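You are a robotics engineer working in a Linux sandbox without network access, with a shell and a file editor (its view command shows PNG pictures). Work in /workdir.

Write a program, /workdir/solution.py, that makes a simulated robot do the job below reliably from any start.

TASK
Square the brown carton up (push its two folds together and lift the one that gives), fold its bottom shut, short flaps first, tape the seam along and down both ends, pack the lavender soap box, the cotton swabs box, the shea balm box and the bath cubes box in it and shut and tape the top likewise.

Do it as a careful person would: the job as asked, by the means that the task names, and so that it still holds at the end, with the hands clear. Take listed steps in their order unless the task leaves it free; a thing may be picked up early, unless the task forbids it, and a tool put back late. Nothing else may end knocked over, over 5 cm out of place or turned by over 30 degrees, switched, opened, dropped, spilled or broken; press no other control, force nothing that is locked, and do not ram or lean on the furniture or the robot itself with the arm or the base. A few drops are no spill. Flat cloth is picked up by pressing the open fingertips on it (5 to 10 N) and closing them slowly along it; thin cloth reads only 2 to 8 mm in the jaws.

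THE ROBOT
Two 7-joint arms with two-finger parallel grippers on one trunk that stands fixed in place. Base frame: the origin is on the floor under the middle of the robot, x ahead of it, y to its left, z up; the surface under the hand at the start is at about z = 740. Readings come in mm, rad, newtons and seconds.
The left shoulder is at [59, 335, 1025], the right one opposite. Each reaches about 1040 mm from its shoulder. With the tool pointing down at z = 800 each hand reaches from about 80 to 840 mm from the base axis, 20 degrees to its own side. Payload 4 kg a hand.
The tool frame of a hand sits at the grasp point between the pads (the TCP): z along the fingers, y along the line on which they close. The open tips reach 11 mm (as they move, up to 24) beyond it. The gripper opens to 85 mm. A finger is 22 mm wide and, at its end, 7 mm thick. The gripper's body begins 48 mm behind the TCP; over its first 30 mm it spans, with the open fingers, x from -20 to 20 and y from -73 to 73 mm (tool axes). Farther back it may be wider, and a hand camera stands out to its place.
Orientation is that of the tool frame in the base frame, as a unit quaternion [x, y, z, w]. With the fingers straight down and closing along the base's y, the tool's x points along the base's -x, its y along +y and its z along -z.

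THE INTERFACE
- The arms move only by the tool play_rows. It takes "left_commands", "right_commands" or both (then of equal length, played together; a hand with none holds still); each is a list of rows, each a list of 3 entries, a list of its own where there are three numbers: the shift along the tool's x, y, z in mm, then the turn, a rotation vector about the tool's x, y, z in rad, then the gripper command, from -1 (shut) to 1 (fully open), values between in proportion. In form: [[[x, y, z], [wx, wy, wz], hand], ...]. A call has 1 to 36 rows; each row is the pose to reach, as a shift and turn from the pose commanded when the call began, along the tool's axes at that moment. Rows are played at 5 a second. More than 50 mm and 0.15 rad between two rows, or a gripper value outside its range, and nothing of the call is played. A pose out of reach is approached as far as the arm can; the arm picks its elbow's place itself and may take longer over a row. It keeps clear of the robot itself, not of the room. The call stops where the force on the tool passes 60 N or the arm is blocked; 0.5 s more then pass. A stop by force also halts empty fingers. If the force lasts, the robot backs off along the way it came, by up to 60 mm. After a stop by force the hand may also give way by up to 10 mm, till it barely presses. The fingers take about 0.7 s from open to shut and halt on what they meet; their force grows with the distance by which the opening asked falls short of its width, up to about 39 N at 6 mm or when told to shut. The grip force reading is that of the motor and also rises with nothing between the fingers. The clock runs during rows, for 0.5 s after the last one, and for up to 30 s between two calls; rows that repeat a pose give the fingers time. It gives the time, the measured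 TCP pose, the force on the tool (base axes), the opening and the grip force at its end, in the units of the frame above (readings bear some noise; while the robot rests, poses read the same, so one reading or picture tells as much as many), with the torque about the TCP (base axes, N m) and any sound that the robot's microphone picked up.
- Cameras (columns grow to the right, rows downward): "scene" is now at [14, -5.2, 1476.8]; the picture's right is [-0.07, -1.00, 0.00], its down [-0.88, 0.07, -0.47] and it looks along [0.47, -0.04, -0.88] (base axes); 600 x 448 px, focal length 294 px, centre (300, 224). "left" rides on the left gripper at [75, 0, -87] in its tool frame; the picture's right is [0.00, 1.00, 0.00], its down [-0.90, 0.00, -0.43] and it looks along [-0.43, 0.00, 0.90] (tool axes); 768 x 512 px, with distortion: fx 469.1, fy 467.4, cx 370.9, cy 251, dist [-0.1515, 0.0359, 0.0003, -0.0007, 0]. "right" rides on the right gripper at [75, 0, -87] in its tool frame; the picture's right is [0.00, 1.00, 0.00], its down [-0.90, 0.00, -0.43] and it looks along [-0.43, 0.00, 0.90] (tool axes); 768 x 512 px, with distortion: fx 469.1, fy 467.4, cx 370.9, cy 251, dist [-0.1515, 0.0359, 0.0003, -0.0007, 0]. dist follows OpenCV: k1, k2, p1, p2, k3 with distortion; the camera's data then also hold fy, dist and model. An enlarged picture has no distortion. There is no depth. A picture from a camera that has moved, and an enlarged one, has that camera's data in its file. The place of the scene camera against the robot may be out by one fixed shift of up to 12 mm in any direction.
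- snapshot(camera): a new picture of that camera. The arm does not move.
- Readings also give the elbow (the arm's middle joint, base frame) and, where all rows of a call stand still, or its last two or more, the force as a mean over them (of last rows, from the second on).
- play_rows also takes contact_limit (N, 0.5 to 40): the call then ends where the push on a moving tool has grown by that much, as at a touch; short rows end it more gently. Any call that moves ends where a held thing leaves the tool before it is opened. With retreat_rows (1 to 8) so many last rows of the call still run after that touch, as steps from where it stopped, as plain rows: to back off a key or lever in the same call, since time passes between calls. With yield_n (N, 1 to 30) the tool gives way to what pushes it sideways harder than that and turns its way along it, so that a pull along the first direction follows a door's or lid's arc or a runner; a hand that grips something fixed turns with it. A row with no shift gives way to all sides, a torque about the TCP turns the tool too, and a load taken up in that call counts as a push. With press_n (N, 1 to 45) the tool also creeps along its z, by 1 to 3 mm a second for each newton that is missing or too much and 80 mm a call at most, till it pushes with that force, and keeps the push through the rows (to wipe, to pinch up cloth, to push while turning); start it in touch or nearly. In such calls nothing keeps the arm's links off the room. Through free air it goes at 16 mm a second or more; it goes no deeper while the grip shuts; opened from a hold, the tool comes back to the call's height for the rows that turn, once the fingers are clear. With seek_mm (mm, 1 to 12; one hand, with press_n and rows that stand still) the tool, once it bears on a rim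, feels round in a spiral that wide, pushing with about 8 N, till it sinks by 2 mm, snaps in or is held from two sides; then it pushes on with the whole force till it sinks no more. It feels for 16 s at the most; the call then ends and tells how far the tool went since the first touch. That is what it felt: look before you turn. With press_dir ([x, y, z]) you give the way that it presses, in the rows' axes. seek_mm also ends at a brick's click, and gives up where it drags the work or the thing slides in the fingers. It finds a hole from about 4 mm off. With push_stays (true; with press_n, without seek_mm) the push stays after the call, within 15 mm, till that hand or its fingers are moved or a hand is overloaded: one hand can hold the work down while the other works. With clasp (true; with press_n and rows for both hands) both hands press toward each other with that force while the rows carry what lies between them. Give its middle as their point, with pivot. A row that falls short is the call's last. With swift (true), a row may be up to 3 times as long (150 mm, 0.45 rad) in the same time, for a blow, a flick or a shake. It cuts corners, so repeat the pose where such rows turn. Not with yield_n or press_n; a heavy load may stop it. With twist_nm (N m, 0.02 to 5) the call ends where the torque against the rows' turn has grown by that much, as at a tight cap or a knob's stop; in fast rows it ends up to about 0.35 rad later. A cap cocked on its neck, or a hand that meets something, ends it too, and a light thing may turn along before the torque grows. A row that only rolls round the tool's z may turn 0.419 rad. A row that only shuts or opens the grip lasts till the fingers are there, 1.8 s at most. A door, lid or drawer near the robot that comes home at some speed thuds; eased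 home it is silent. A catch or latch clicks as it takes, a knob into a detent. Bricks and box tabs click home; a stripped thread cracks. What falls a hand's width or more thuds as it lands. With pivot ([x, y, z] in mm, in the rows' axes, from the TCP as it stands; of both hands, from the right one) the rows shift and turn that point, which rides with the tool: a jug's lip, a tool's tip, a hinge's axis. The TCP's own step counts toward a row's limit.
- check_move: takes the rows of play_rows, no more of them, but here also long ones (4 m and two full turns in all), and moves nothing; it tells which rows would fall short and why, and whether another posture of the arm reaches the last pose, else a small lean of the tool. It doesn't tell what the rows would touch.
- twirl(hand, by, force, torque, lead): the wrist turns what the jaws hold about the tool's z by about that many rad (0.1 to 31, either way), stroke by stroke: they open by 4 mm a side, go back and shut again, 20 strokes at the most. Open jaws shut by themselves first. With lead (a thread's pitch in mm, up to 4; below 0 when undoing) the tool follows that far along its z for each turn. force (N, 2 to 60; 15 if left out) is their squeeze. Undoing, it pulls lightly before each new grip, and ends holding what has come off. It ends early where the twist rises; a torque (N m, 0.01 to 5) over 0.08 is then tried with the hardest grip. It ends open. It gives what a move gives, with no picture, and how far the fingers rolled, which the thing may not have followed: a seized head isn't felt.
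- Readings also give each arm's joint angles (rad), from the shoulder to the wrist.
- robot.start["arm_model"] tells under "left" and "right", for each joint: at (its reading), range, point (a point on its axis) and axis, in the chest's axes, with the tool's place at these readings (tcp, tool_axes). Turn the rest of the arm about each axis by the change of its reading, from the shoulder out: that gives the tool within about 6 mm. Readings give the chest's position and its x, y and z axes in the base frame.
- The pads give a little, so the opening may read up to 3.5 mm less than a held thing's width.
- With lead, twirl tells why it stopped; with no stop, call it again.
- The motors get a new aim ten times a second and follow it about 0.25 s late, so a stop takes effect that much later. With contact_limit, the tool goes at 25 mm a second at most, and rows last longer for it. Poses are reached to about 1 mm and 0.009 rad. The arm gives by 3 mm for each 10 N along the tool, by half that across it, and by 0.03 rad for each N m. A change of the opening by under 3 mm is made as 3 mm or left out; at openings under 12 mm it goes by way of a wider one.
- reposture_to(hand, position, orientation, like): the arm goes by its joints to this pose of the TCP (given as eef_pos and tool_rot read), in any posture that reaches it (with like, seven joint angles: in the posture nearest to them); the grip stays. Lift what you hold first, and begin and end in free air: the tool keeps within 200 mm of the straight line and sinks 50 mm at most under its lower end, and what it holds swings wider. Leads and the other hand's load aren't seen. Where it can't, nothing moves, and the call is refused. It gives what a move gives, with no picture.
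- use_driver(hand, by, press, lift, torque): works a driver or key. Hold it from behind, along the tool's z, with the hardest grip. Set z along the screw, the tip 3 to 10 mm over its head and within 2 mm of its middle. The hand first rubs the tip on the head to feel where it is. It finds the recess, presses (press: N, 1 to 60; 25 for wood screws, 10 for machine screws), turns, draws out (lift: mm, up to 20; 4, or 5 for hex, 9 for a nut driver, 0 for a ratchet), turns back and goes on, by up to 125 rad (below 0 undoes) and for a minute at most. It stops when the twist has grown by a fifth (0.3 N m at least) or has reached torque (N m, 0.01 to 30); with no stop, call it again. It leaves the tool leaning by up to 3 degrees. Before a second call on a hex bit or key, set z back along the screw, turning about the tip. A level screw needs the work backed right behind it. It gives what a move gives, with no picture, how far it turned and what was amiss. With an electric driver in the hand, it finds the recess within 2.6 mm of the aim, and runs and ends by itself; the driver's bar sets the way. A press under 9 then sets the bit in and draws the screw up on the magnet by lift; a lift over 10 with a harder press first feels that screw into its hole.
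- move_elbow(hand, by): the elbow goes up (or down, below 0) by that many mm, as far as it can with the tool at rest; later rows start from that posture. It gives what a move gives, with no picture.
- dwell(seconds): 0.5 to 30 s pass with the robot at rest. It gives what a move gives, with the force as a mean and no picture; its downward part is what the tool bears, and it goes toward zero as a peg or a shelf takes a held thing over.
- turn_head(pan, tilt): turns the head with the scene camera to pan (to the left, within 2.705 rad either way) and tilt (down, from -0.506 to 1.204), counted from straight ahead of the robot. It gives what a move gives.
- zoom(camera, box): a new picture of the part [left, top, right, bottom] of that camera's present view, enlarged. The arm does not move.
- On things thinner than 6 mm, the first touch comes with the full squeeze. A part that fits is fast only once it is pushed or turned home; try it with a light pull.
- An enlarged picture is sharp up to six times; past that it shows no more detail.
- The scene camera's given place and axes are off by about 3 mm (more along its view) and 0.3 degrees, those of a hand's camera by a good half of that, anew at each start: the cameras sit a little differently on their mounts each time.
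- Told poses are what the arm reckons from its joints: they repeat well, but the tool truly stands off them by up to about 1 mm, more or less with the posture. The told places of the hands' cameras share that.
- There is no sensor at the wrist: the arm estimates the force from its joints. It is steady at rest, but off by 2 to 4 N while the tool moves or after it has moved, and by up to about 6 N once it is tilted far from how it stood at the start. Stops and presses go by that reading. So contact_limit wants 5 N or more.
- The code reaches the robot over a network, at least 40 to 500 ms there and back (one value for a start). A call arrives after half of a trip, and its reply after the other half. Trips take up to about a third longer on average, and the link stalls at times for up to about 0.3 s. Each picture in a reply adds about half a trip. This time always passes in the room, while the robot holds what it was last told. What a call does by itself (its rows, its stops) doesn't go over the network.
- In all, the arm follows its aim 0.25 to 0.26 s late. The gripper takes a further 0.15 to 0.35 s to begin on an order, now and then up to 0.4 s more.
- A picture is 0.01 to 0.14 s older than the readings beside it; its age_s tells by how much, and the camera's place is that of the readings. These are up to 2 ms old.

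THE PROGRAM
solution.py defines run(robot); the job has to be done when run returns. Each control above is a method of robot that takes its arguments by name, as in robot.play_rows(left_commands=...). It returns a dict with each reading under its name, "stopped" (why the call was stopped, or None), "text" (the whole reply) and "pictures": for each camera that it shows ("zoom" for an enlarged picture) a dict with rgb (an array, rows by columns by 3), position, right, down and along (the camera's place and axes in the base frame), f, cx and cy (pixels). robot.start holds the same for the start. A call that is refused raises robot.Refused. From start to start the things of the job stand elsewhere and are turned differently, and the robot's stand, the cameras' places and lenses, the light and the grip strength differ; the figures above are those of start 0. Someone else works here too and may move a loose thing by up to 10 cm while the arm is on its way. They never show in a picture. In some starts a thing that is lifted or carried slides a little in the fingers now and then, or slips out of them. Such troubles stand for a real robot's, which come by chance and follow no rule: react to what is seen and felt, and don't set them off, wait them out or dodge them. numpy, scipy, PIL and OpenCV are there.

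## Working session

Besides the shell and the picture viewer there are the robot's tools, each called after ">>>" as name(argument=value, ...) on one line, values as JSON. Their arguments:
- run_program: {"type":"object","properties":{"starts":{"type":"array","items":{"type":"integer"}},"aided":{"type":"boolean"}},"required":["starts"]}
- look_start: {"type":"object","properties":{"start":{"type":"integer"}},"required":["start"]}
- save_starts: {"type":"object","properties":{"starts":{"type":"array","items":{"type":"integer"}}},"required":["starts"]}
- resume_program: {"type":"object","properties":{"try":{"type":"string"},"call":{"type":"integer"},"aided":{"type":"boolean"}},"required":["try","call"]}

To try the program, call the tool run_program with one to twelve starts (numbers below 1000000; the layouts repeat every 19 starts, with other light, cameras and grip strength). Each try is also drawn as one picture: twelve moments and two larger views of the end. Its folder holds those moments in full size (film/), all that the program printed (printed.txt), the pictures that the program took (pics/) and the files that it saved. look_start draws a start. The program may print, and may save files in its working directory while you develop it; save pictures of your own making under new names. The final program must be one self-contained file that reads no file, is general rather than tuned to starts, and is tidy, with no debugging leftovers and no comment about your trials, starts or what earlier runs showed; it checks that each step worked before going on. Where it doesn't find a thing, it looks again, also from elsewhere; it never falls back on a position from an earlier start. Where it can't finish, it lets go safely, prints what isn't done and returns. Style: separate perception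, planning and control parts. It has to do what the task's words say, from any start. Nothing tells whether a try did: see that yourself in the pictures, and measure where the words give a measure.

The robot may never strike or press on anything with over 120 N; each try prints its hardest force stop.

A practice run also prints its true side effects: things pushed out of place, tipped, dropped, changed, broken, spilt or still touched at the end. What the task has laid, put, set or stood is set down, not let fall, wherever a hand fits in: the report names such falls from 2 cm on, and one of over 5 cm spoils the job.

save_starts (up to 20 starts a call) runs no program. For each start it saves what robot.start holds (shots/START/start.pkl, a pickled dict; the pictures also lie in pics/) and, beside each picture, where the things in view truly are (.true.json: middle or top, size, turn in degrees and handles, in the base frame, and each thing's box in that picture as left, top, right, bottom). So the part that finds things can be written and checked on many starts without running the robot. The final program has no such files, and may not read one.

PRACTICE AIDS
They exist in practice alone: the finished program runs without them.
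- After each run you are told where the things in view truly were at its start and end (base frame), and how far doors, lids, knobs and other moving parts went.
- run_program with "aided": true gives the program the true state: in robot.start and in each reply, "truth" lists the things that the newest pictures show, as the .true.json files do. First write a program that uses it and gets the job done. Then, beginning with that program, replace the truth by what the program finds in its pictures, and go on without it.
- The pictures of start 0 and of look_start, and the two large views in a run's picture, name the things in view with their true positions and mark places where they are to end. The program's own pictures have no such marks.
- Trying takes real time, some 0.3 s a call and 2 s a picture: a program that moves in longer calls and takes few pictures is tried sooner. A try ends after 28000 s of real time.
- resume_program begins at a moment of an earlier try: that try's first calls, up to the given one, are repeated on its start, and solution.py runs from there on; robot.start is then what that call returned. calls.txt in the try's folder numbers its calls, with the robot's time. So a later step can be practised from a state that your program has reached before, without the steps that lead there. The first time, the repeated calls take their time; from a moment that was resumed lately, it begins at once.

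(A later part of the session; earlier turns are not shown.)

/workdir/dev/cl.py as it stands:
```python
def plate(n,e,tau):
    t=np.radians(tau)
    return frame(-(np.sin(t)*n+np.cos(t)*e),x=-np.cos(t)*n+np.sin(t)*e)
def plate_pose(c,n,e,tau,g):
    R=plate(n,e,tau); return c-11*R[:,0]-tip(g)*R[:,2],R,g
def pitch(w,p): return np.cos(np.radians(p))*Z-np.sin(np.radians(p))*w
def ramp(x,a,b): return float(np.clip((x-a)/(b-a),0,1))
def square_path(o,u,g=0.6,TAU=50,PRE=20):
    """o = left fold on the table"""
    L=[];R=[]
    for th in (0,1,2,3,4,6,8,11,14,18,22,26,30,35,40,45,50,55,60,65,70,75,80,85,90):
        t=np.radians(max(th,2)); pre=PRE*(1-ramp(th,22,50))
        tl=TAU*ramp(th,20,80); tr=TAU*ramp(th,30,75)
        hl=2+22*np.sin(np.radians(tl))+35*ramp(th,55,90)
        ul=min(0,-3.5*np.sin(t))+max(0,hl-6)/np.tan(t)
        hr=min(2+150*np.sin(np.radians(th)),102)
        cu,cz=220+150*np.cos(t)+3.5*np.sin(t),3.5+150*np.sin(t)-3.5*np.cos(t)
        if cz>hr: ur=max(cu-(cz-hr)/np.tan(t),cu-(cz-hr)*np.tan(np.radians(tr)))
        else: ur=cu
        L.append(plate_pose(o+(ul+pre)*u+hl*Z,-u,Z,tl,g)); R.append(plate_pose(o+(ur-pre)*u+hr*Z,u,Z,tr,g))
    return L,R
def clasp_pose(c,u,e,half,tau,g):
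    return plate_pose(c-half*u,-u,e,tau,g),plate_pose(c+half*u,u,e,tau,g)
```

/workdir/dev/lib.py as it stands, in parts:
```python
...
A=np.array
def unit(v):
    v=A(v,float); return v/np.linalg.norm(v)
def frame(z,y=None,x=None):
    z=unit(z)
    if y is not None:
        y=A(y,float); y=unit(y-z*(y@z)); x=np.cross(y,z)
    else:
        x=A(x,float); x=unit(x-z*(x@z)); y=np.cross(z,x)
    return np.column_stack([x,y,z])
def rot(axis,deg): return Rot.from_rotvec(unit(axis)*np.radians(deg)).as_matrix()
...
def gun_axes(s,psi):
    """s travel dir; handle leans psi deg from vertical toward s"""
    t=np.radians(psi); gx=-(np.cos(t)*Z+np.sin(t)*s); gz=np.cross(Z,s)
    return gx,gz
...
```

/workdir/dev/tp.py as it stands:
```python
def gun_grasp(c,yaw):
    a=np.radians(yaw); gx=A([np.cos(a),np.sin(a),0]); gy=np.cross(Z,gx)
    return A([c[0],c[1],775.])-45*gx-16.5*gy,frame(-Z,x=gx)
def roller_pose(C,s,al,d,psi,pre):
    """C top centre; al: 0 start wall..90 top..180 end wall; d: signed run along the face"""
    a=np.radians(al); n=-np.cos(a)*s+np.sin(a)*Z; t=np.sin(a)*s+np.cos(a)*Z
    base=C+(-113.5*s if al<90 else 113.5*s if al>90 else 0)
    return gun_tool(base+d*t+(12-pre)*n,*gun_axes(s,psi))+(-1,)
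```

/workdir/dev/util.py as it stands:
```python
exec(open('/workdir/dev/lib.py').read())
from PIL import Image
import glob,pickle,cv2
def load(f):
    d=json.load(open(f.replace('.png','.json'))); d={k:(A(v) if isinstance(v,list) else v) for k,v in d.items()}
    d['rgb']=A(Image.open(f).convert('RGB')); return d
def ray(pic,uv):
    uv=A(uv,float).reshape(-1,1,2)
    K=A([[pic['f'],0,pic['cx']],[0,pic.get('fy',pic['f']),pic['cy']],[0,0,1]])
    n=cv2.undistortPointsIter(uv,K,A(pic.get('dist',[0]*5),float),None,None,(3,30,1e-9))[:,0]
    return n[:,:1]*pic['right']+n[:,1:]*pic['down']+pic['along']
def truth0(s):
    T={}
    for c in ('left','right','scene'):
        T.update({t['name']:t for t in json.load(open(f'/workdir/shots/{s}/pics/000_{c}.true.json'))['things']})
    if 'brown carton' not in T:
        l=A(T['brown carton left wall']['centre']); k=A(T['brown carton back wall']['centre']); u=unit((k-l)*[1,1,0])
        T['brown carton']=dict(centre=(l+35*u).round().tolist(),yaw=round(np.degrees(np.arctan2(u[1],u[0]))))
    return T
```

```bash
cd /workdir && for f in e9 e10 e13 e14 e15 e16 e18 e19 e20 t lay; do echo "#### $f"; cat dev/$f.py; done
```

```text
#### e9
def run(robot):
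    b=Bot(robot); T=truth(robot.start)
    c=A(T['brown carton']['centre']); a=np.radians(T['brown carton']['yaw'])
    u=A([np.cos(a),np.sin(a),0]); w=np.cross(Z,u)
    o=c-110*u; o[2]=740
    g=0.6; TAU=50; P0=35
    u2=-Y; w2=X; o2=A([480,-65,740.])
    L,R=square_path(o2,u2,g)
    c2=o2+110*u2+Z*78.5
    tipw=[clasp_pose(c2+Z*75,u2,pitch(w2,p),106,TAU,g) for p in (P0,P0-45,P0-90)]
    RL=frame(-Z,x=u); RR=frame(-Z,x=-u); z=tip(g)
    b.go(left=(o+40*u+Z*200,RL,g),right=(o+330*u+Z*200,RR,g)); b.st(q=True)
    b.go(left=(o+40*u+Z*50,),right=(o+330*u+Z*50,))
    b.go(left=(o+40*u+Z*(z+4),),right=(o+330*u+Z*(z+4),),step=8,hold=2); b.st('press')
    b.go(left=(o2+40*u2+Z*(z+4),L[0][1]),right=(o2+330*u2+Z*(z+4),R[0][1]),step=8,hold=2); b.st('slid')
    b.go(left=(b.p['left']+Z*25,),right=(b.p['right']+Z*25,)); angles(b)
    c=A(b.T['brown carton']['centre']); a=np.radians(b.T['brown carton']['yaw'])
    u=A([np.cos(a),np.sin(a),0]); w=np.cross(Z,u); o=c-110*u; o[2]=740
    L,R=square_path(o,u,g)
    b.go(left=[(L[0][0]-30*u+Z*25,L[0][1]),(L[0][0]-30*u,)],right=[(R[0][0]+30*u+Z*25,R[0][1]),(R[0][0]+30*u,)],step=15)
    b.go(left=L[:16],right=R[:16],step=4,hold=2); b.st('45'); angles(b)
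    b.go(left=L[16:],right=R[16:],step=6,ang=0.06,hold=2); b.st('90',q=True); angles(b)
    c=o+110*u+Z*78.5
    l,r=clasp_pose(c,u,pitch(w,P0),112.5,TAU,g)
    b.go(left=l,right=r,step=6,ang=0.06,hold=2); b.st('pitched',q=True); angles(b)
    l,r=clasp_pose(c,u,pitch(w,P0),106,TAU,g)
    b.go(left=l,right=r,step=3,hold=2); b.st('squeezed'); angles(b)
    b.mem.update(c=c,u=u)
    ws=[clasp_pose(c+Z*(126.5*np.sin(t)+78.5*np.cos(t)-78.5+15),u,pitch(w,P0-np.degrees(t)),106,TAU,g) for t in np.radians(np.arange(0,91,6))]
    b.go(left=[x[0] for x in ws],right=[x[1] for x in ws],step=10,ang=0.06,hold=2); b.st('tipped',q=True); angles(b)
    b.go(left=(b.p['left']-Z*15,),right=(b.p['right']-Z*15,),step=3,hold=2); b.st('down'); angles(b)
    b.go(left=(b.p['left']-u*40,),right=(b.p['right']+u*40,),step=3,hold=2); b.st('open'); angles(b)
#### e10
def run(robot):
    b=Bot(robot)
    u=-Y; w=X; o=A([483,-65,740.])
    b.go(left=(b.p['left']+Z*25,),right=(b.p['right']+Z*25,))
    l=sq_left(o,u,4,-12); r=sq_right(o,u,2,-12)
    b.go(left=[(b.p['left']+Z*130,),(l[0]+Z*130,rot(Z,90)@b.R['left']),(l[0]+Z*130,l[1],l[2])],right=[(b.p['right']+Z*130,),(r[0]+Z*130,rot(Z,-90)@b.R['right']),(r[0]+Z*130,r[1],r[2])]); b.st(q=True)
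    b.go(left=[(l[0]+Z*20,)],right=[(r[0]+Z*20,)])
    b.go(left=l,right=r,step=8)
    for ths in ((2,2,3,4,6),(8,11,14,18,22),(26,30,35,40,45,50,55),(60,65,70,75,80,85)):
        pre=lambda t:14*(1-ramp(t,18,45))
        b.go(left=[sq_left(o,u,4+18*ramp(t,50,75),pre(t)) for t in ths],right=[sq_right(o,u,t,pre(t)) for t in ths],step=4,ang=.06,hold=2); b.st(ths[-1]); angles(b)
        if b.T['brown carton left wall']['now']<4 and ths[-1]>10: return
    b.go(right=sq_right(o,u,86,press=8),step=2,hold=2); b.st('press')
    b.go(left=[(b.p['left']-u*10+Z*10,),(b.p['left']-u*90+Z*200,)]); b.st('left off'); angles(b)
    for th in (110,125,135):
        b.go(right=[sq_right(o,u,t,press=8) for t in np.linspace(86,th,12)],step=8,hold=2); b.st(th); angles(b)
        b.go(right=[sq_right(o,u,t,press=8 if t>th-25 else 0,k=1) for t in np.linspace(th,55,24)],step=8,hold=2); b.st('back'); angles(b)
        break
#### e13
def run(robot):
    b=Bot(robot)
    u=-Y; w=X; o=A([483,-65,740.]); g=0.6; TAU=50; P0=35
    ths=(88,92,96)
    b.go(left=[sq_left(o,u,t) for t in (26,30,30)],right=[sq_right(o,u,t) for t in ths],step=4,ang=.06,hold=2)
    b.go(right=sq_right(o,u,97,press=11),step=2,hold=2)
    b.go(left=[(b.p['left']-u*15+Z*10,),(b.p['left']-u*150+Z*200,)])
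    th=144
    b.go(right=[sq_right(o,u,t,press=11-5*ramp(t,105,120)) for t in np.linspace(97,th,12)],step=8,hold=2); angles(b)
    b.go(right=[sq_right(o,u,t,press=6-10*ramp(t,110,90),k=1) for t in np.linspace(th,85,24)],step=8,hold=2)
    b.go(right=[(b.p['right']+u*30+Z*15,),(b.p['right']+u*100+Z*60,)],step=15); angles(b)
    c=o+110*u+Z*78.5
    l,r=clasp_pose(c,u,pitch(w,P0),150,TAU,g)
    b.go(left=roll_to(b,'left',l[0]+Z*100,frame(-Z,x=u),g,-1),right=roll_to(b,'right',r[0]+Z*100,frame(-Z,x=-u),g,1)); b.st(q=True)
    b.go(left=l,right=r); b.st(q=True)
    l,r=clasp_pose(c,u,pitch(w,P0),118,TAU,g); b.go(left=l,right=r,step=12)
    l,r=clasp_pose(c,u,pitch(w,P0),108,TAU,g); b.go(left=l,right=r,step=3,hold=2); b.st('squeezed'); angles(b)
    ws=[clasp_pose(c+Z*(126.5*np.sin(t)+78.5*np.cos(t)-78.5+10),u,pitch(w,P0-np.degrees(t)),108,TAU,g) for t in np.radians(np.arange(0,91,6))]
    b.go(left=[x[0] for x in ws],right=[x[1] for x in ws],step=10,ang=0.06,hold=2); b.st('tipped',q=True); angles(b)
    b.go(left=(b.p['left']-Z*9,),right=(b.p['right']-Z*9,),step=3,hold=2); b.st('down')
    b.go(left=(b.p['left']-u*40,),right=(b.p['right']+u*40,),step=4,hold=2); b.st('open'); angles(b); print(centre(b))
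#### e14
def run(robot):
    b=Bot(robot)
    u=rot(Z,-1)@-Y; w=np.cross(Z,u); C=A([484,-174.5,913.])
    fp=lambda s,phi,**k: fold_pose(C+s*110*u,s*u,phi,5,**k)
    l=fp(-1,0,off=25); r=fp(1,0,off=25)
    b.go(left=(C-190*u+Z*130,frame(-Z,x=u)),right=(C+190*u+Z*130,frame(-Z,x=-u)))
    b.go(left=roll_to(b,'left',l[0]+Z*40-u*20,l[1],-1,1),right=roll_to(b,'right',r[0]+Z*40+u*20,r[1],-1,-1)); b.st(q=True)
    b.go(left=l,right=r)
    last=0
    for pk in (90,140):
        ph=np.arange(last,pk+1,5)
        b.go(left=[fp(-1,f) for f in ph],right=[fp(1,f) for f in ph],step=8,hold=2); b.st(pk); angles(b)
        ph=np.arange(pk,pk-66,-5)
        b.go(left=[fp(-1,f) for f in ph],right=[fp(1,f) for f in ph],step=8,hold=2); angles(b)
        last=pk-65
    b.go(left=(b.p['left']+Z*100-u*60,),right=(b.p['right']+Z*100+u*60,)); angles(b); print(centre(b))
#### e15
def run(robot):
    b=Bot(robot)
    u=rot(Z,-1)@-Y; w=np.cross(Z,u); C=A([483.5,-174.5,917.])
    P=C-76.5*w+Z*58; R=frame(-Z,x=u)
    b.go(left=(A([480,80,1080.]),),right=[(P+Z*70,R,-0.2)])
    b.go(right=(P,),step=15); b.go(right=(P,None,-1),hold=4); b.st('pinch')
    C2=A([483,-150,917.])
    b.go(right=[(C+(C2-C)*a/91+rot(Z,a)@(P-C)+Z*1,rot(Z,a)@R) for a in np.linspace(0,91,20)],step=12,hold=2); b.st('yawed',q=True)
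    b.go(right=(b.p['right'],None,-0.2),hold=3); b.go(right=(b.p['right']+Z*60,)); angles(b); print(centre(b))
    C=C2; u=X; w=Y
    fp=lambda s,phi,**k: fold_pose(C+s*75*w,s*w,phi,22,g=0,**k)
    l=fp(1,0,off=20); r=fp(-1,0,off=20)
    b.go(left=[(l[0]+Z*60,l[1],l[2]),l],right=[(r[0]+Z*60,r[1],r[2]),r]); b.st(q=True)
    last=0
    for pk in (30,50,70,92):
        ph=np.linspace(last,pk,6); last=pk
        b.go(left=[fp(1,f) for f in ph],right=[fp(-1,f) for f in ph],step=8,hold=2); b.st(pk); angles(b)
    ph=np.linspace(92,25,12)
    b.go(left=[fp(1,f) for f in ph],right=[fp(-1,f) for f in ph],step=8,hold=2)
    b.go(left=(b.p['left']+Z*60+w*80,),right=(b.p['right']+Z*60-w*80,)); angles(b); print(centre(b))
#### e16
def run(robot):
    b=Bot(robot)
    C=A([483.5,-151.5,917.]); u=X; w=Y
    fp=lambda s,phi,**k: edge_pose(C+s*75*w,s*w,phi,35,**k)
    H=C+w*35+Z*tip(1); RH=frame(-Z,x=w)
    r=fp(-1,0,pre=-15)
    b.go(left=[(H+Z*130+w*100,RH,1)],right=[(r[0]+Z*60,r[1],r[2]),r])
    b.go(left=[(H+Z*130,),(H+Z*40,)]); b.go(left=(H-Z*6,),step=8,hold=2); b.st('hold'); angles(b)
    b.go(right=fp(-1,0,pre=4),step=4,hold=2); b.st('on'); angles(b)
    last=0
    for pk in (20,45,90):
        ph=np.linspace(last,pk,6); last=pk
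        b.go(right=[fp(-1,f,pre=4*ramp(f,80,50)) for f in ph],step=6,hold=2); b.st(pk); angles(b)
        if b.last['stopped']: return
    b.go(left=(H+Z*110,),step=20); angles(b)
    l=fp(1,0,pre=-15)
    b.go(left=[(l[0]+Z*60,l[1],l[2]),l]); b.go(left=fp(1,0,pre=4),step=4)
    b.go(left=[fp(1,f,pre=4*ramp(f,80,50),lead=15*ramp(f,55,80)) for f in np.linspace(0,90,14)],right=fp(-1,90,lead=15),step=6,hold=2); b.st('both'); angles(b)
    ph=np.linspace(90,25,12)
    b.go(left=[fp(1,f,lead=15*ramp(f,30,80)) for f in ph],right=[fp(-1,f,lead=15*ramp(f,30,80)) for f in ph],step=8,hold=2)
    b.go(left=(b.p['left']+Z*60+w*80,),right=(b.p['right']+Z*60-w*80,)); angles(b); print(centre(b))
#### e18
def run(robot):
    b=Bot(robot)
    u=rot(Z,-1)@-Y; w=np.cross(Z,u); C=A([483.5,-174.5,917.])
    P=C-76.5*w+Z*58; R=frame(-Z,x=u)
    b.go(left=(A([480,80,1080.]),),right=[(P+Z*70,R,-0.2)])
    b.go(right=(P,),step=15); b.go(right=(P,None,-1),hold=4)
    C2=A([440,-260,917.])
    b.go(right=[(C+(C2-C)*a/91+rot(Z,a)@(P-C)+Z*1,rot(Z,a)@R) for a in np.linspace(0,91,20)],step=12,hold=2)
    b.go(right=(b.p['right'],None,-0.2),hold=3); b.go(right=(b.p['right']+Z*60,)); angles(b); cs=centre(b); print(cs)
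    C=(A(cs['left wall'])+cs['right wall'])/2; C[2]=917; u=X; w=Y; b.mem['C']=C
    fp=lambda s,phi,**k: edge_pose(C+s*75*w,s*w,phi,35,**k)
    H=C+w*35+Z*tip(1); RH=frame(-Z,x=w)
    r=fp(-1,0,pre=-15)
    b.go(left=[(H+Z*130+w*100,RH,1)],right=[(r[0]+Z*60,r[1],r[2]),r])
    b.go(left=[(H+Z*130,),(H+Z*40,)]); b.go(left=(H-Z*6,),step=8,hold=2)
    b.go(right=fp(-1,0,pre=4),step=4,hold=2)
    b.go(right=[fp(-1,f,pre=4*ramp(f,80,50),lead=20*ramp(f,55,85)) for f in np.linspace(0,91,16)],step=6,hold=2); b.st('first'); angles(b)
    b.go(left=(H+Z*110,),step=20)
    l=fp(1,0,pre=-15)
    b.go(left=[(l[0]+Z*60,l[1],l[2]),l]); b.go(left=fp(1,0,pre=4),step=4)
    b.go(left=[fp(1,f,pre=4*ramp(f,80,50),lead=10*ramp(f,55,80)) for f in np.linspace(0,91,16)],step=6,hold=2); b.st('both'); angles(b)
    ph=np.linspace(90,25,12)
    b.go(left=[fp(1,f,lead=20*ramp(f,30,80)) for f in ph],right=[fp(-1,f,lead=20*ramp(f,30,80)) for f in ph],step=8,hold=2)
    b.go(left=(b.p['left']+Z*60+w*80,),right=(b.p['right']+Z*60-w*80,)); angles(b); cs=centre(b); print(cs)
    C=(A(cs['left wall'])+cs['right wall'])/2; C[2]=920.5; s=-X; b.mem['C']=C; b.mem['cam']=b.snap('scene')
    p,R=gun_grasp((545,-559),-2)
    RH=frame(rot(Y,-20)@-Z,x=X); H=lambda g:C+s*60+11*RH[:,0]-tip(g)*RH[:,2]
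    b.go(left=(H(1)+Z*100,RH,0.7),right=[(p+Z*220,R,0.3),(p+Z*60,)])
    b.go(left=[(H(.7)+Z*40,)],right=(p,),step=12); b.go(left=(H(.7)-Z*10,),right=(p,None,-1),step=6,hold=3); b.st('held',q=True); angles(b)
    b.go(right=(p+Z*250,),step=30)
    rp=lambda *a: roller_pose(C,s,*a)
    a=rp(0,-55,-45,-15)
    b.go(right=[(a[0]+A([-60,-100,100]),rot(X,50)@R),(a[0]+A([0,-60,40]),a[1]),a],step=30,ang=0.1,hold=2); b.st('near',q=True)
#### e19
def run(robot):
    b=Bot(robot); C=b.mem['C']; cam=b.mem['cam']; s=-X
    rp=lambda *a: roller_pose(C,s,*a)
    P0,P1=-30,20
    a=rp(0,-55,P0,-15)
    b.go(left=(b.p['left']-Z*4,))
    b.go(right=[(A([560,-420,1150.]),rot(X,55)@b.R['right']),(a[0]+A([-50,-30,130]),rp(0,0,-10,0)[1]),(a[0]+Z*60,a[1])],step=30,ang=0.1)
    b.go(right=a,step=20,hold=2); b.st('near',q=True)
    b.go(right=rp(0,-55,P0,6),step=4,hold=2); b.st('touch'); angles(b)
    b.go(right=rp(0,-28,P0,6),step=5,hold=2); b.st('up1')
    b.go(right=rp(0,0,P0,6),step=5,hold=2); b.st('up2')
    b.go(right=[rp(al,0,P0+(P1-P0)*al/90,5-al/45) for al in np.linspace(0,89.9,10)],step=30,ang=0.1,hold=2); b.st('corner'); angles(b)
    b.go(right=rp(90,-80,P1,3),step=5,hold=2); b.st('top'); print([l for l in b.last['text'].split('\n') if l[:5] not in ('left_','right','chest')])
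    save(zoom_at(b,C+Z*30,150,pic=cam)['rgb'],'/workdir/v/a.png'); print([k for k in b.T if 'carton' not in k])
#### e20
def run(robot):
    b=Bot(robot); C=b.mem['C']; cam=b.mem['cam']; s=-X; w=Y
    rp=lambda *a: roller_pose(C,s,*a)
    P1=20
    b.go(right=rp(90,-80,P1,6),step=2,hold=2); b.st('press','r')
    b.go(left=(b.p['left']+Z*70+Y*30,None,1),step=15)
    RH=frame(rot(X,-45)@-Z,x=Y); H=C+w*50+11*RH[:,0]*-1-tip(.7)*RH[:,2]
    b.go(left=[(H+Z*60+Y*40,RH,0.7),(H+Z*30,)]); b.go(left=(H-Z*14,),step=6,hold=2); b.st('hold2')
    for d in (0,110):
        b.go(right=rp(90,d,P1,6),step=8,hold=2); b.st(d,'r'); print(heard(b))
    b.go(right=[rp(al,0,P1+40*(al-90)/90,6) for al in np.linspace(90.1,180,10)],step=30,ang=0.1,hold=2); b.st('corner','r'); print(heard(b))
    b.go(right=rp(180,60,60,6),step=6,hold=2); b.st('down'); print(heard(b))
    for psi in (52,46,42,38,34,30):
        b.go(right=rp(180,60,psi,6),step=6,hold=2); b.st(psi,'r'); print(heard(b))
        if 'snap' in str(heard(b)): break
    zoom_at(b,C+s*100,130,pic=cam)
    b.go(right=(b.p['right']+s*30+Z*40,),step=6); b.st('off','r'); print(heard(b))
    b.go(right=(b.p['right']+Z*80-Y*120,),step=10); b.st('off','r'); print(heard(b))
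    b.go(left=(b.p['left']+Z*100+Y*200,None,1)); angles(b)
    save(zoom_at(b,C+s*30-Z*20,150,pic=cam)['rgb'],'/workdir/v/a.png')
#### t
exec(open('/workdir/dev/util.py').read()); exec(open('/workdir/dev/cl.py').read()); exec(open('/workdir/dev/tp.py').read())
from multiprocessing import Pool
np.set_printoptions(precision=2)
K=kins()['right']
def gpG(roller,gx,gz,beta,gxo=-45):
    gy=np.cross(gz,gx); G=np.column_stack([gx,gy,gz]); b=np.radians(beta)
    return roller+G@(A([gxo,-16.5,5])-A([142.5,-48.5,0])),frame(-gz*np.cos(b)+gx*np.sin(b),x=gx*np.cos(b)+gz*np.sin(b))
def gp(roller,s,psi,beta): return gpG(roller,*gun_axes(s,psi),beta)
def job(a,verbose=False):
    az,beta,cx,cy,top,ps=a
    s=rot(Z,az)@X; C=A([cx,cy,top])
    ws=[gp(C-s*145+Z*80,s,ps[0],beta),gp(C-s*145-Z*55,s,ps[0],beta),gp(C-s*125+Z*12,s,ps[0],beta),gp(C-s*110+Z*12,s,ps[1],beta),gp(C+s*115+Z*12,s,ps[1],beta),gp(C+s*125,s,ps[2],beta),gp(C+s*125-Z*80,s,ps[2],beta),gp(C+s*125-Z*80,s,36,beta),gp(C+s*160+Z*50,s,36,beta)]
    best=(-9,)
    for q in postures(K,*ws[0],-1):
        if q[1]<0.1: continue
        m=9; Q=[]; E=[]
        for p,R in interp(*ws[0],ws[1:],step=60,ang=0.2):
            q,e,er=K.ik(p,R,q,it=8)
            if e>1 or er>0.01: m=-1; break
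            m=min(m,np.minimum(q-K.lo,K.hi-q).min()); Q.append(q); E.append(K.fk(q,True)[2][3])
        if m>0:
            E=A(E)
            if E[:,2].min()<1050: continue
            if m>best[0]: best=(m,A(Q),E)
    if verbose and best[0]>0: print(best[1][::3],best[2][::3].round())
    return best[0]
if __name__=='__main__':
    for top in (920,848):
      for az in (135,120,105,90):
        J=[(az,be,cx,cy,top,(0,20,54)) for be in (30,45) for cx,cy in ((400,-120),(400,-200),(440,-160),(480,-120),(480,-200))]
        with Pool(2) as P: r=P.map(job,J)
        print(top,az,' | '.join(' '.join('%5.2f'%v if v>0 else '    -' for v in r[i:i+5]) for i in (0,5)),flush=True)
    job((120,45,440,-160,848,(0,20,54)),True)
#### lay
exec(open('dev/util.py').read())
import cv2,pickle
def rect(c,yaw,x0,x1,y0,y1):
    a=np.radians(yaw); u=A([np.cos(a),np.sin(a)]); w=A([-u[1],u[0]])
    return A([A(c[:2])+x*u+y*w for x,y in ((x0,y0),(x1,y0),(x1,y1),(x0,y1))])
def dens(P): return np.vstack([P[i]+np.linspace(0,1,60)[:,None]*(P[(i+1)%len(P)]-P[i]) for i in range(len(P))])
def dist(P,Q): return np.linalg.norm(dens(P)[:,None]-dens(Q)[None],axis=2).min()
ims=[]
for s in range(19):
    T=truth0(s)
    pic=pickle.load(open(f'shots/{s}/start.pkl','rb'))['pictures']['scene']
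    im=np.ascontiguousarray(ortho(pic,A([1000,500,740.]),-Y,-X,(0,1350),(0,900),3))
    f=lambda P:np.int32(np.c_[(500-P[:,1])/3,(1000-P[:,0])/3])
    c=T['brown carton']; C=rect(c['centre'],c['yaw'],-110,260,-126,126)
    t=T.get('grey goods tray',dict(centre=[2000,0,0],yaw=0)); Tr=rect(t['centre'],t['yaw'],-100,100,-140,140)
    l=T.get('carton leaflet',dict(centre=[2000,0,0],yaw=0)); L=rect(l['centre'],l['yaw'],-210,210,-96,96)
    g=T.get('red tape gun'); G=rect(g['centre'],g['yaw'],-153,153,-62,62) if g else None
    for P in (C,Tr,L,G):
        if P is not None: cv2.polylines(im,[f(P)],True,(0,0,255),1)
    cv2.putText(im,str(s),(5,20),0,0.7,(255,0,0),2)
    print(s,c['centre'][:2],c['yaw'],'tray %.0f'%dist(C,Tr),'leaf %.0f'%dist(C,L),'gun %.0f'%dist(C,G) if g else '')
    ims.append(im)
ims.append(ims[0]*0)
save(np.vstack([np.hstack(ims[i:i+4]) for i in range(0,20,4)]),'v/a.png')
```

View /workdir/start0/pics/000_scene.png

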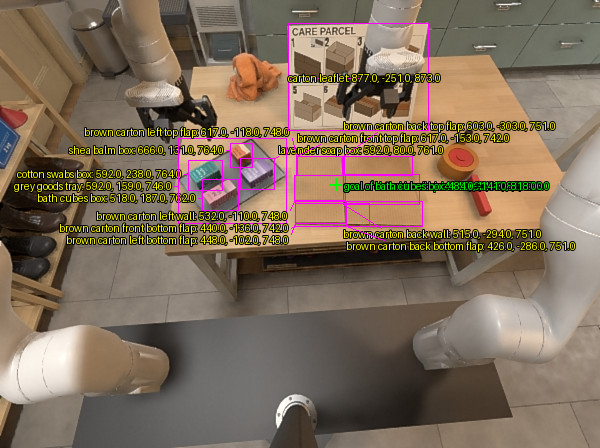

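```bash
cd /workdir && python3 dev/lay.py && python3 - <<'E'
import json,glob
exec(open('dev/util.py').read())
for s in range(19):
    T=truth0(s)
    f=lambda n:(T[n]['centre'][:2],T[n]['yaw']) if n in T else None
    print(s,'tray',f('grey goods tray'),'leaf',f('carton leaflet'),'gun',f('red tape gun'))
print(json.dumps(json.load(open('shots/0/pics/000_scene.true.json')))[:3000])
E
```

```text
0 [529.0, -145.0] -95.0 tray 27 leaf 124 
1 [463.0, -148.0] -121.0 tray 39 leaf 55 
2 [411.0, -220.0] -121.0 tray 186 leaf 69 
3 [440.0, -125.0] -90.0 tray 104 leaf 108 
4 [363.0, -181.0] -61 tray 33 leaf 23 gun 46
5 [545.0, -192.0] -56.0 tray 69 leaf 1024 gun 12
6 [450.0, -159.0] -106.0 tray 134 leaf 105 
7 [369.0, -83.0] -67.0 tray 63 leaf 14 
8 [390.0, -275.0] -90.0 tray 120 leaf 108 
9 [447.0, -163.0] -75.0 tray 47 leaf 13 
10 [403.0, -77.0] -98.0 tray 49 leaf 105 
11 [441.0, -196.0] -82.0 tray 58 leaf 6 
12 [436.0, -191.0] -91.0 tray 33 leaf 2 gun 35
13 [441.0, -168.0] -72.0 tray 27 leaf 1183 gun 38
14 [440.0, -129.0] -61.0 tray 123 leaf 1131 
15 [479.0, -196.0] -69.0 tray 62 leaf 32 
16 [404.0, -85.0] -92.0 tray 47 leaf 123 
17 [482.0, -231.0] -73.0 tray 33 leaf 1164 gun 57
18 [476.0, -121.0] -83.0 tray 114 leaf 50 
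0 tray ([592.0, 159.0], 34.0) leaf ([877.0, -251.0], -92.0) gun None
1 tray ([444.0, 199.0], -30.0) leaf ([808.0, -184.0], -72.0) gun None
2 tray ([465.0, 207.0], 74.0) leaf ([737.0, -225.0], -103.0) gun None
3 tray ([488.0, 260.0], 29.0) leaf ([770.0, -180.0], -90.0) gun None
4 tray ([456.0, 147.0], 175.0) leaf ([694.0, -245.0], -74.0) gun ([394.0, -576.0], 7.0)
5 tray ([597.0, 185.0], -17.0) leaf None gun ([551.0, -559.0], 10.0)
6 tray ([533.0, 200.0], 85.0) leaf ([776.0, -245.0], -101.0) gun None
7 tray ([448.0, 246.0], 64.0) leaf ([684.0, -152.0], -84.0) gun None
8 tray ([363.0, 102.0], 4.0) leaf ([720.0, -330.0], -90.0) gun None
9 tray ([546.0, 129.0], 104.0) leaf ([757.0, -254.0], -95.0) gun None
10 tray ([430.0, 253.0], 139.0) leaf ([735.0, -124.0], -94.0) gun None
11 tray ([586.0, 93.0], 96.0) leaf ([705.0, -323.0], -91.0) gun None
12 tray ([419.0, 122.0], 134.0) leaf ([693.0, -295.0], -81.0) gun ([381.0, -550.0], -3.0)
13 tray ([522.0, 114.0], 68.0) leaf None gun ([473.0, -555.0], -1.0)
14 tray ([607.0, 238.0], 82.0) leaf None gun None
15 tray ([607.0, 176.0], -164.0) leaf ([818.0, -244.0], -90.0) gun None
16 tray ([431.0, 200.0], -79.0) leaf ([789.0, -207.0], -106.0) gun None
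17 tray ([486.0, 95.0], 149.0) leaf None gun ([485.0, -652.0], -15.0)
18 tray ([555.0, 215.0], 95.0) leaf ([769.0, -220.0], -86.0) gun None
{"time_s": 0.0, "things": [{"name": "brown carton", "centre": [529.0, -145.0, 742.0], "size": [220.0, 101.0, 4.0], "yaw": -95.0, "tilt": 0, "foot_top_z": [740.0, 743.0]}, {"name": "lavender soap box", "centre": [592.0, 80.0, 761.0], "size": [56.0, 85.0, 34.0], "yaw": 34.0, "tilt": 0, "foot_top_z": [744.0, 778.0], "box": [240, 158, 274, 189]}, {"name": "brown carton inside", "top": [484.0, -141.0, 818.0], "size": [208.0, 138.0], "yaw": -95.0}, {"name": "cotton swabs box", "centre": [592.0, 238.0, 764.0], "size": [50.0, 80.0, 40.0], "yaw": 34.0, "tilt": 0, "foot_top_z": [744.0, 784.0], "box": [188, 160, 222, 190]}, {"name": "shea balm box", "centre": [666.0, 131.0, 764.0], "size": [48.0, 48.0, 40.0], "yaw": 34.0, "tilt": 0, "foot_top_z": [744.0, 784.0], "box": [230, 143, 252, 167]}, {"name": "bath cubes box", "centre": [518.0, 187.0, 762.0], "size": [42.0, 90.0, 36.0], "yaw": 34.0, "tilt": 0, "foot_top_z": [744.0, 780.0], "box": [202, 179, 238, 210]}, {"name": "grey goods tray", "centre": [592.0, 159.0, 746.0], "size": [200.0, 280.0, 12.0], "yaw": 34.0, "tilt": 0, "foot_top_z": [740.0, 752.0], "box": [178, 138, 286, 223]}, {"name": "brown carton left wall", "centre": [532.0, -110.0, 748.0], "moves": "turns", "axis": [-1.0, 0.1, 0.0], "pivot": [525.0, -185.0, 749.0], "now": 2.0, "shut_open": [90.0, 0.0], "box": [294, 175, 345, 201]}, {"name": "brown carton back wall", "centre": [515.0, -294.0, 751.0], "moves": "turns", "axis": [-1.0, 0.1, 0.0], "pivot": [504.0, -404.0, 749.0], "now": 178.0, "shut_open": [90.0, 0.0], "box": [343, 174, 419, 204]}, {"name": "brown carton front bottom flap", "centre": [440.0, -136.0, 742.0], "handles": [[414.0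, -98.0, 742.0]], "moves": "turns", "axis": [0.1, 1.0, 0.0], "pivot": [478.0, -140.0, 742.0], "now": 0.0, "shut_open": [90.0, 0.0], "box": [295, 203, 369, 226]}, {"name": "brown carton left bottom flap", "centre": [448.0, -102.0, 748.0], "handles": [[416.0, -123.0, 749.0]], "moves": "turns", "axis": [-0.1, -0.99, 0.03], "pivot": [486.0, -105.0, 748.0], "now": 0.0, "shut_open": [90.0, 0.0], "box": [295, 200, 345, 223]}, {"name": "brown carton back bottom flap", "centre": [426.0, -286.0, 751.0], "handles": [[393.0, -318.0, 751.0]], "moves": "turns", "axis": [-0.1, -1.0, 0.0], "pivot": [464.0, -289.0, 751.0], "now": 0.0, "shut_open": [90.0, 0.0], "box": [346, 201, 422, 226]}, {"name": "brown carton front top flap", "centre": [617.0, -153.0, 742.0], "handles": [[647.0, -156.0, 742.0]], "moves": "turns", "axis": [-0.1, -1.0, 0.0], "pivot": [579.0, -150.0, 742.0], "now": 0.0, "shut_open": [90.0, 0.0], "box": [297, 156, 344, 175]}, {"name": "brown carton left top flap", "centre": [617.0, -118.0, 748.0], "handles": [[646.0, -121.0, 748.0]], "moves": "turns", "axis": [0.1, 0.99, -0.03], "pivot": [579.0, -114.0, 748.0], "now": 0.0, "shut_open": [90.0, 0.0], "box": [296, 156, 342, 175]}, {"name": "brown carton back top flap", "centre": [603.0, -303.0, 751.0], "handles": [[633.0, -305.0, 751.0]], "moves": "turns", "axis": [0.1
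```

View /workdir/v/a.png

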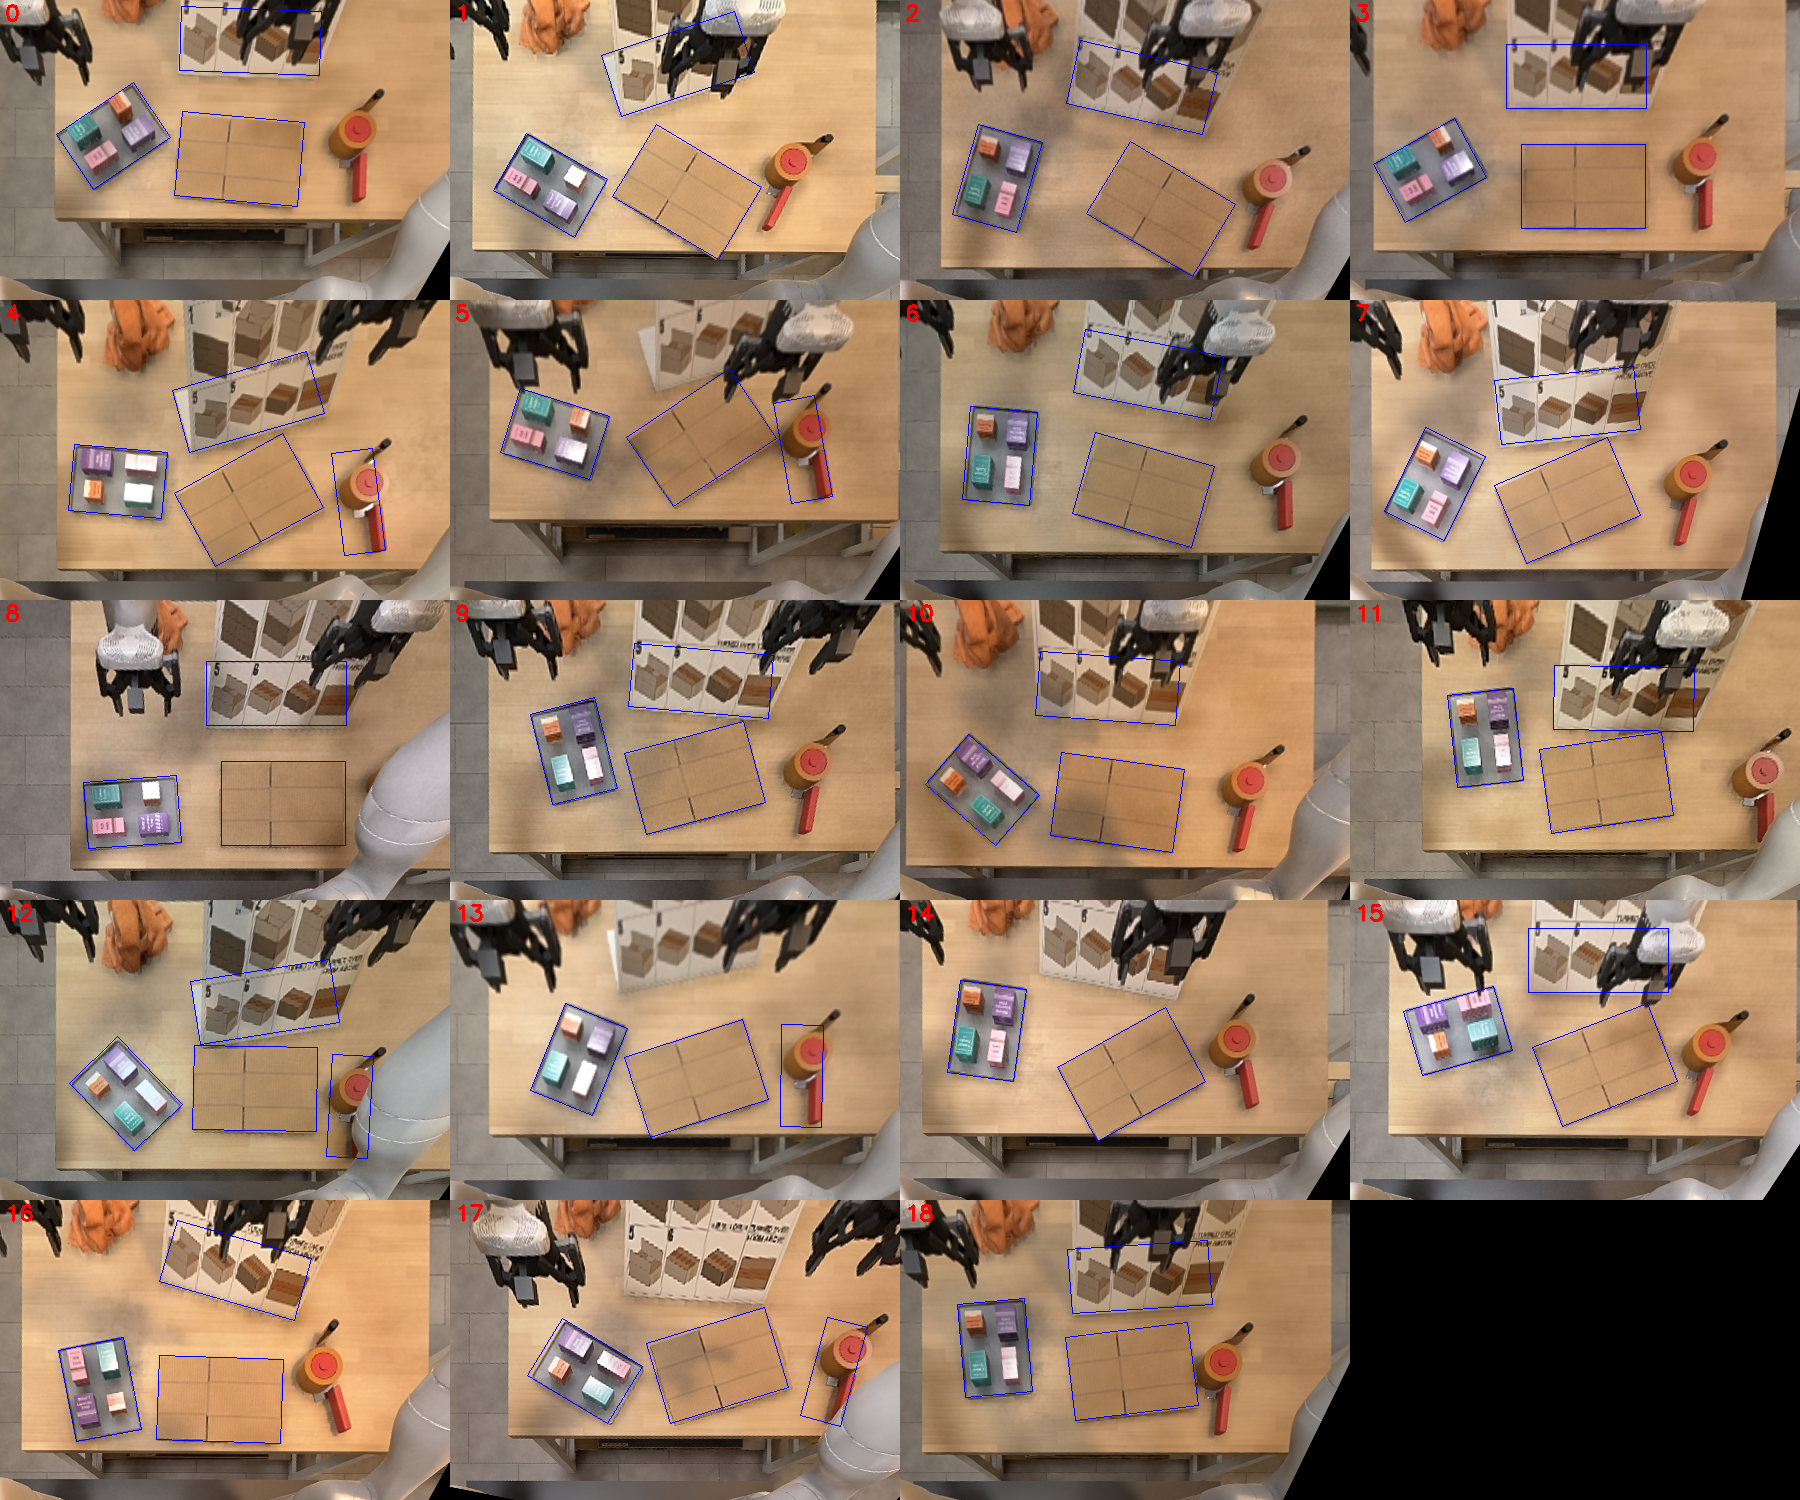

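```bash
cd /workdir && ls runs | tail -5; ls runs/040_start0 runs/040_start0/film runs/040_start0/pics; python3 - <<'E'
import pickle,numpy as np
s=pickle.load(open('shots/0/start.pkl','rb'))
print(s.keys()); print(s['arm_model']['right']); print(s['text'][:1500])
E
```

```text
036_start0
037_start0
038_start0
039_start0
040_start0
runs/040_start0:
calls.txt
film
film.png
pics
printed.txt
solution.py

runs/040_start0/film:
00_205s.png
01_205s.png
02_218s.png
03_218s.png
04_218s.png
05_231s.png
06_231s.png
07_243s.png
08_243s.png
09_243s.png
10_243s.png
11_243s.png

runs/040_start0/pics:
116_zoom.json
116_zoom.png
130_zoom.json
130_zoom.png
134_scene.json
134_scene.png
135_zoom.json
135_zoom.png
dict_keys(['stopped', 'text', 'time_s', 'left_eef_pos', 'left_tool_rot', 'left_ft_force', 'left_torque', 'left_opening', 'left_gripper_force', 'left_joint angles', 'left_elbow', 'right_eef_pos', 'right_tool_rot', 'right_ft_force', 'right_torque', 'right_opening', 'right_gripper_force', 'right_joint angles', 'right_elbow', 'chest position', 'chest axes', 'head pan, tilt', 'pictures', 'arm_model'])
{'at': [-0.22567, 0.51976, -0.87528, 1.3446, 0.3941, 1.45473, 2.5145], 'range': [[-3.05433, 3.05433], [-2.19911, 2.19911], [-3.05433, 3.05433], [0.03491, 2.53073], [-3.05433, 3.05433], [-2.04204, 2.04204], [-3.05433, 3.05433]], 'point': [[60.0, -330.0, -128.4], [58.8, -335.2, 0.0], [159.2, -364.8, 182.6], [257.8, -383.3, 367.6], [422.2, -256.9, 346.0], [507.3, -195.0, 333.8], [507.3, -194.8, 166.3]], 'axis': [[0.0, 0.0, 1.0], [0.2238, 0.9746, 0.0], [-0.484, 0.1111, -0.868], [-0.506, 0.7737, 0.3813], [-0.8043, -0.5829, 0.1154], [-0.5869, 0.8097, -0.0002], [-0.0004, 0.0, 1.0]], 'slides': [False, False, False, False, False, False, False], 'tcp': [507.3, -194.8, 24.3], 'tool_axes': [[-1.0, 0.0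, -0.0004], [0.0, 1.0, 0.0], [0.0004, 0.0, -1.0]]}
time_s: 0.0
left_eef_pos: [504.7, 201.1, 1011.3]
left_tool_rot: [0.0, 1.0, 0.0, 0.0]
left_ft_force: [0.0, 0.0, 0.0]
left_torque: [0.01, 0.01, 0.01]
left_opening: 85.0
left_gripper_force: 0.0
left_joint angles: [-0.138, 0.476, -0.656, 1.454, 0.295, 1.309, 2.602]
left_elbow: [247.2, 363.0, 1400.0]
right_eef_pos: [507.3, -194.8, 1048.9]
right_tool_rot: [0.0, 1.0, 0.0, 0.0]
right_ft_force: [-0.2, 0.2, 0.0]
right_torque: [-0.02, -0.02, 0.01]
right_opening: 85.0
right_gripper_force: 0.1
right_joint angles: [-0.225, 0.52, -0.874, 1.344, 0.394, 1.456, 2.515]
right_elbow: [257.8, -383.0, 1391.9]
chest position: [-0.1, -0.2, 1025.0]
chest axes: [[1.0, 0.0, 0.0], [0.0, 1.0, 0.0], [0.0, 0.0, 1.0]]
head pan, tilt: [-0.075, 1.079]
```

```bash
cd /workdir
cat > dev/t2.py <<'E'
exec(open('/workdir/dev/util.py').read()); exec(open('/workdir/dev/cl.py').read()); exec(open('/workdir/dev/tp.py').read())
S=A([59,-335,1025.]); L1,L2=421,314.4
def gp(roller,s,psi,beta,gxo=-45):
    gx,gz=gun_axes(s,psi); gy=np.cross(gz,gx); G=np.column_stack([gx,gy,gz]); b=np.radians(beta)
    p=roller+G@(A([gxo,-16.5,5])-A([142.5,-48.5,0]))
    return p,frame(-gz*np.cos(b)+gx*np.sin(b),x=gx*np.cos(b)+gz*np.sin(b)),roller+G@A([-292,32,0.])
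def segd(P,a,b):
    t=np.clip(np.sum((P-a)*(b-a),-1)/np.sum((b-a)**2,-1),0,1)[...,None]
    return np.linalg.norm(P-a-t*(b-a),axis=-1)
PH=np.radians(np.arange(-30,111,10))
def pose(p,R,hend):
    z=R[:,2]; W=p-309*z; d=np.linalg.norm(W-S)
    if d>733 or d<245: return np.full(len(PH),-1.)
    n=(W-S)/d; up=unit(Z-n*n[2]); out=np.cross(n,up)
    a=(L1**2+d*d-L2**2)/(2*d); r=np.sqrt(L1**2-a*a)
    E=S+a*n+r*(np.cos(PH)[:,None]*up+np.sin(PH)[:,None]*out)
    j4=np.pi-np.arccos((L1**2+L2**2-d*d)/(2*L1*L2))
    j6=np.arccos((W-E)@z/L2)
    m=np.minimum(2.04-j6,min(2.53-j4,j4-0.3))
    cl=np.full(len(PH),1e3)
    for P,rr in ((hend,20),(p,25),(p-60*z,65),(p-130*z,45),(p-97*z+80*R[:,0],25)):
        cl=np.minimum(cl,segd(P,S,E)-50-rr); cl=np.minimum(cl,segd(P,S,S-130*Z)-55-rr)
        cl=np.minimum(cl,np.linalg.norm(np.maximum(0,[P[0]-170,0,P[2]-897]))-rr)
    cl=np.minimum(cl,E[:,2]-960)
    return np.minimum(m,cl/100)
def job(az,beta,cx,cy,top,ps,dep=75):
    s=rot(Z,az)@X; C=A([cx,cy,top])
    ws=[gp(C-s*140-Z*50,s,ps[0],beta),gp(C-s*125+Z*12,s,ps[0],beta),gp(C-s*110+Z*12,s,ps[1],beta),gp(C+Z*12,s,ps[1],beta),gp(C+s*115+Z*12,s,ps[1],beta),gp(C+s*125,s,ps[2],beta),gp(C+s*125-Z*dep,s,ps[2],beta),gp(C+s*145-Z*dep,s,36,beta)]
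    M=A([pose(*w) for w in ws])
    return M
if __name__=='__main__':
  for beta in (0,20,45):
    print('beta',beta)
    for cx in (370,410,450,490,530):
        o=f'cx {cx}: '
        for cy in (-120,-180,-240,-300):
            r=[]
            for az in range(170,275,5):
                M=np.vstack([job(az,beta,cx,cy,top,(0,20,52)) for top in (920,848)])
                r.append((M.max(1).min(),az,M.min(0).max(),np.degrees(PH[M.min(0).argmax()])))
            o+='| %5.2f az%d (%5.2f ph%3d)'%max(r)
        print(o)
E
python3 dev/t2.py
```

```text
beta 0
cx 370: |  0.16 az235 ( 0.11 ph 80)|  0.05 az230 (-0.07 ph 80)|  0.04 az225 (-0.14 ph 90)| -0.12 az225 (-0.18 ph 90)
cx 410: |  0.19 az220 ( 0.19 ph 70)|  0.14 az220 ( 0.10 ph 80)|  0.12 az220 ( 0.05 ph 80)|  0.03 az215 ( 0.01 ph 80)
cx 450: |  0.30 az210 ( 0.30 ph 59)|  0.26 az210 ( 0.26 ph 80)|  0.16 az210 ( 0.15 ph 80)|  0.12 az205 ( 0.12 ph 80)
cx 490: |  0.32 az200 ( 0.32 ph 40)|  0.29 az195 ( 0.29 ph 40)|  0.29 az195 ( 0.29 ph 59)|  0.19 az190 ( 0.19 ph 50)
cx 530: |  0.21 az190 ( 0.21 ph 10)|  0.26 az190 ( 0.26 ph 29)|  0.32 az185 ( 0.32 ph 40)|  0.31 az180 ( 0.31 ph 50)
beta 20
cx 370: |  0.15 az230 ( 0.15 ph 70)|  0.15 az230 ( 0.15 ph 70)|  0.07 az230 ( 0.07 ph 90)| -0.04 az225 (-0.04 ph 59)
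cx 410: |  0.14 az220 ( 0.14 ph 40)|  0.14 az220 ( 0.14 ph 59)|  0.09 az220 ( 0.09 ph 80)| -0.02 az220 (-0.02 ph 80)
cx 450: |  0.18 az210 ( 0.18 ph 29)|  0.18 az210 ( 0.18 ph 59)|  0.09 az210 ( 0.09 ph 80)|  0.04 az205 ( 0.04 ph 59)
cx 490: |  0.12 az200 ( 0.12 ph  0)|  0.21 az200 ( 0.21 ph 50)|  0.16 az195 ( 0.16 ph 29)|  0.09 az195 ( 0.09 ph 80)
cx 530: | -0.01 az195 (-0.01 ph-20)|  0.10 az190 ( 0.10 ph-10)|  0.12 az185 ( 0.12 ph  0)|  0.16 az180 ( 0.16 ph 20)
beta 45
cx 370: |  0.10 az235 ( 0.10 ph 50)|  0.10 az235 ( 0.10 ph 50)|  0.08 az235 ( 0.08 ph 50)|  0.03 az235 ( 0.03 ph 50)
cx 410: |  0.07 az225 ( 0.07 ph 50)|  0.07 az225 ( 0.07 ph 50)|  0.03 az225 ( 0.03 ph 50)|  0.02 az220 ( 0.02 ph 40)
cx 450: | -0.05 az215 (-0.05 ph  0)|  0.05 az210 ( 0.05 ph 10)|  0.05 az210 ( 0.05 ph 40)| -0.03 az210 (-0.03 ph 50)
cx 490: | -1.00 az270 (-1.00 ph-29)| -1.00 az270 (-1.00 ph-29)| -0.02 az200 (-0.02 ph 20)|  0.01 az195 ( 0.01 ph 50)
cx 530: | -1.00 az270 (-1.00 ph-29)| -1.00 az270 (-1.00 ph-29)| -1.00 az270 (-1.00 ph-29)| -1.00 az270 (-1.00 ph-29)
```

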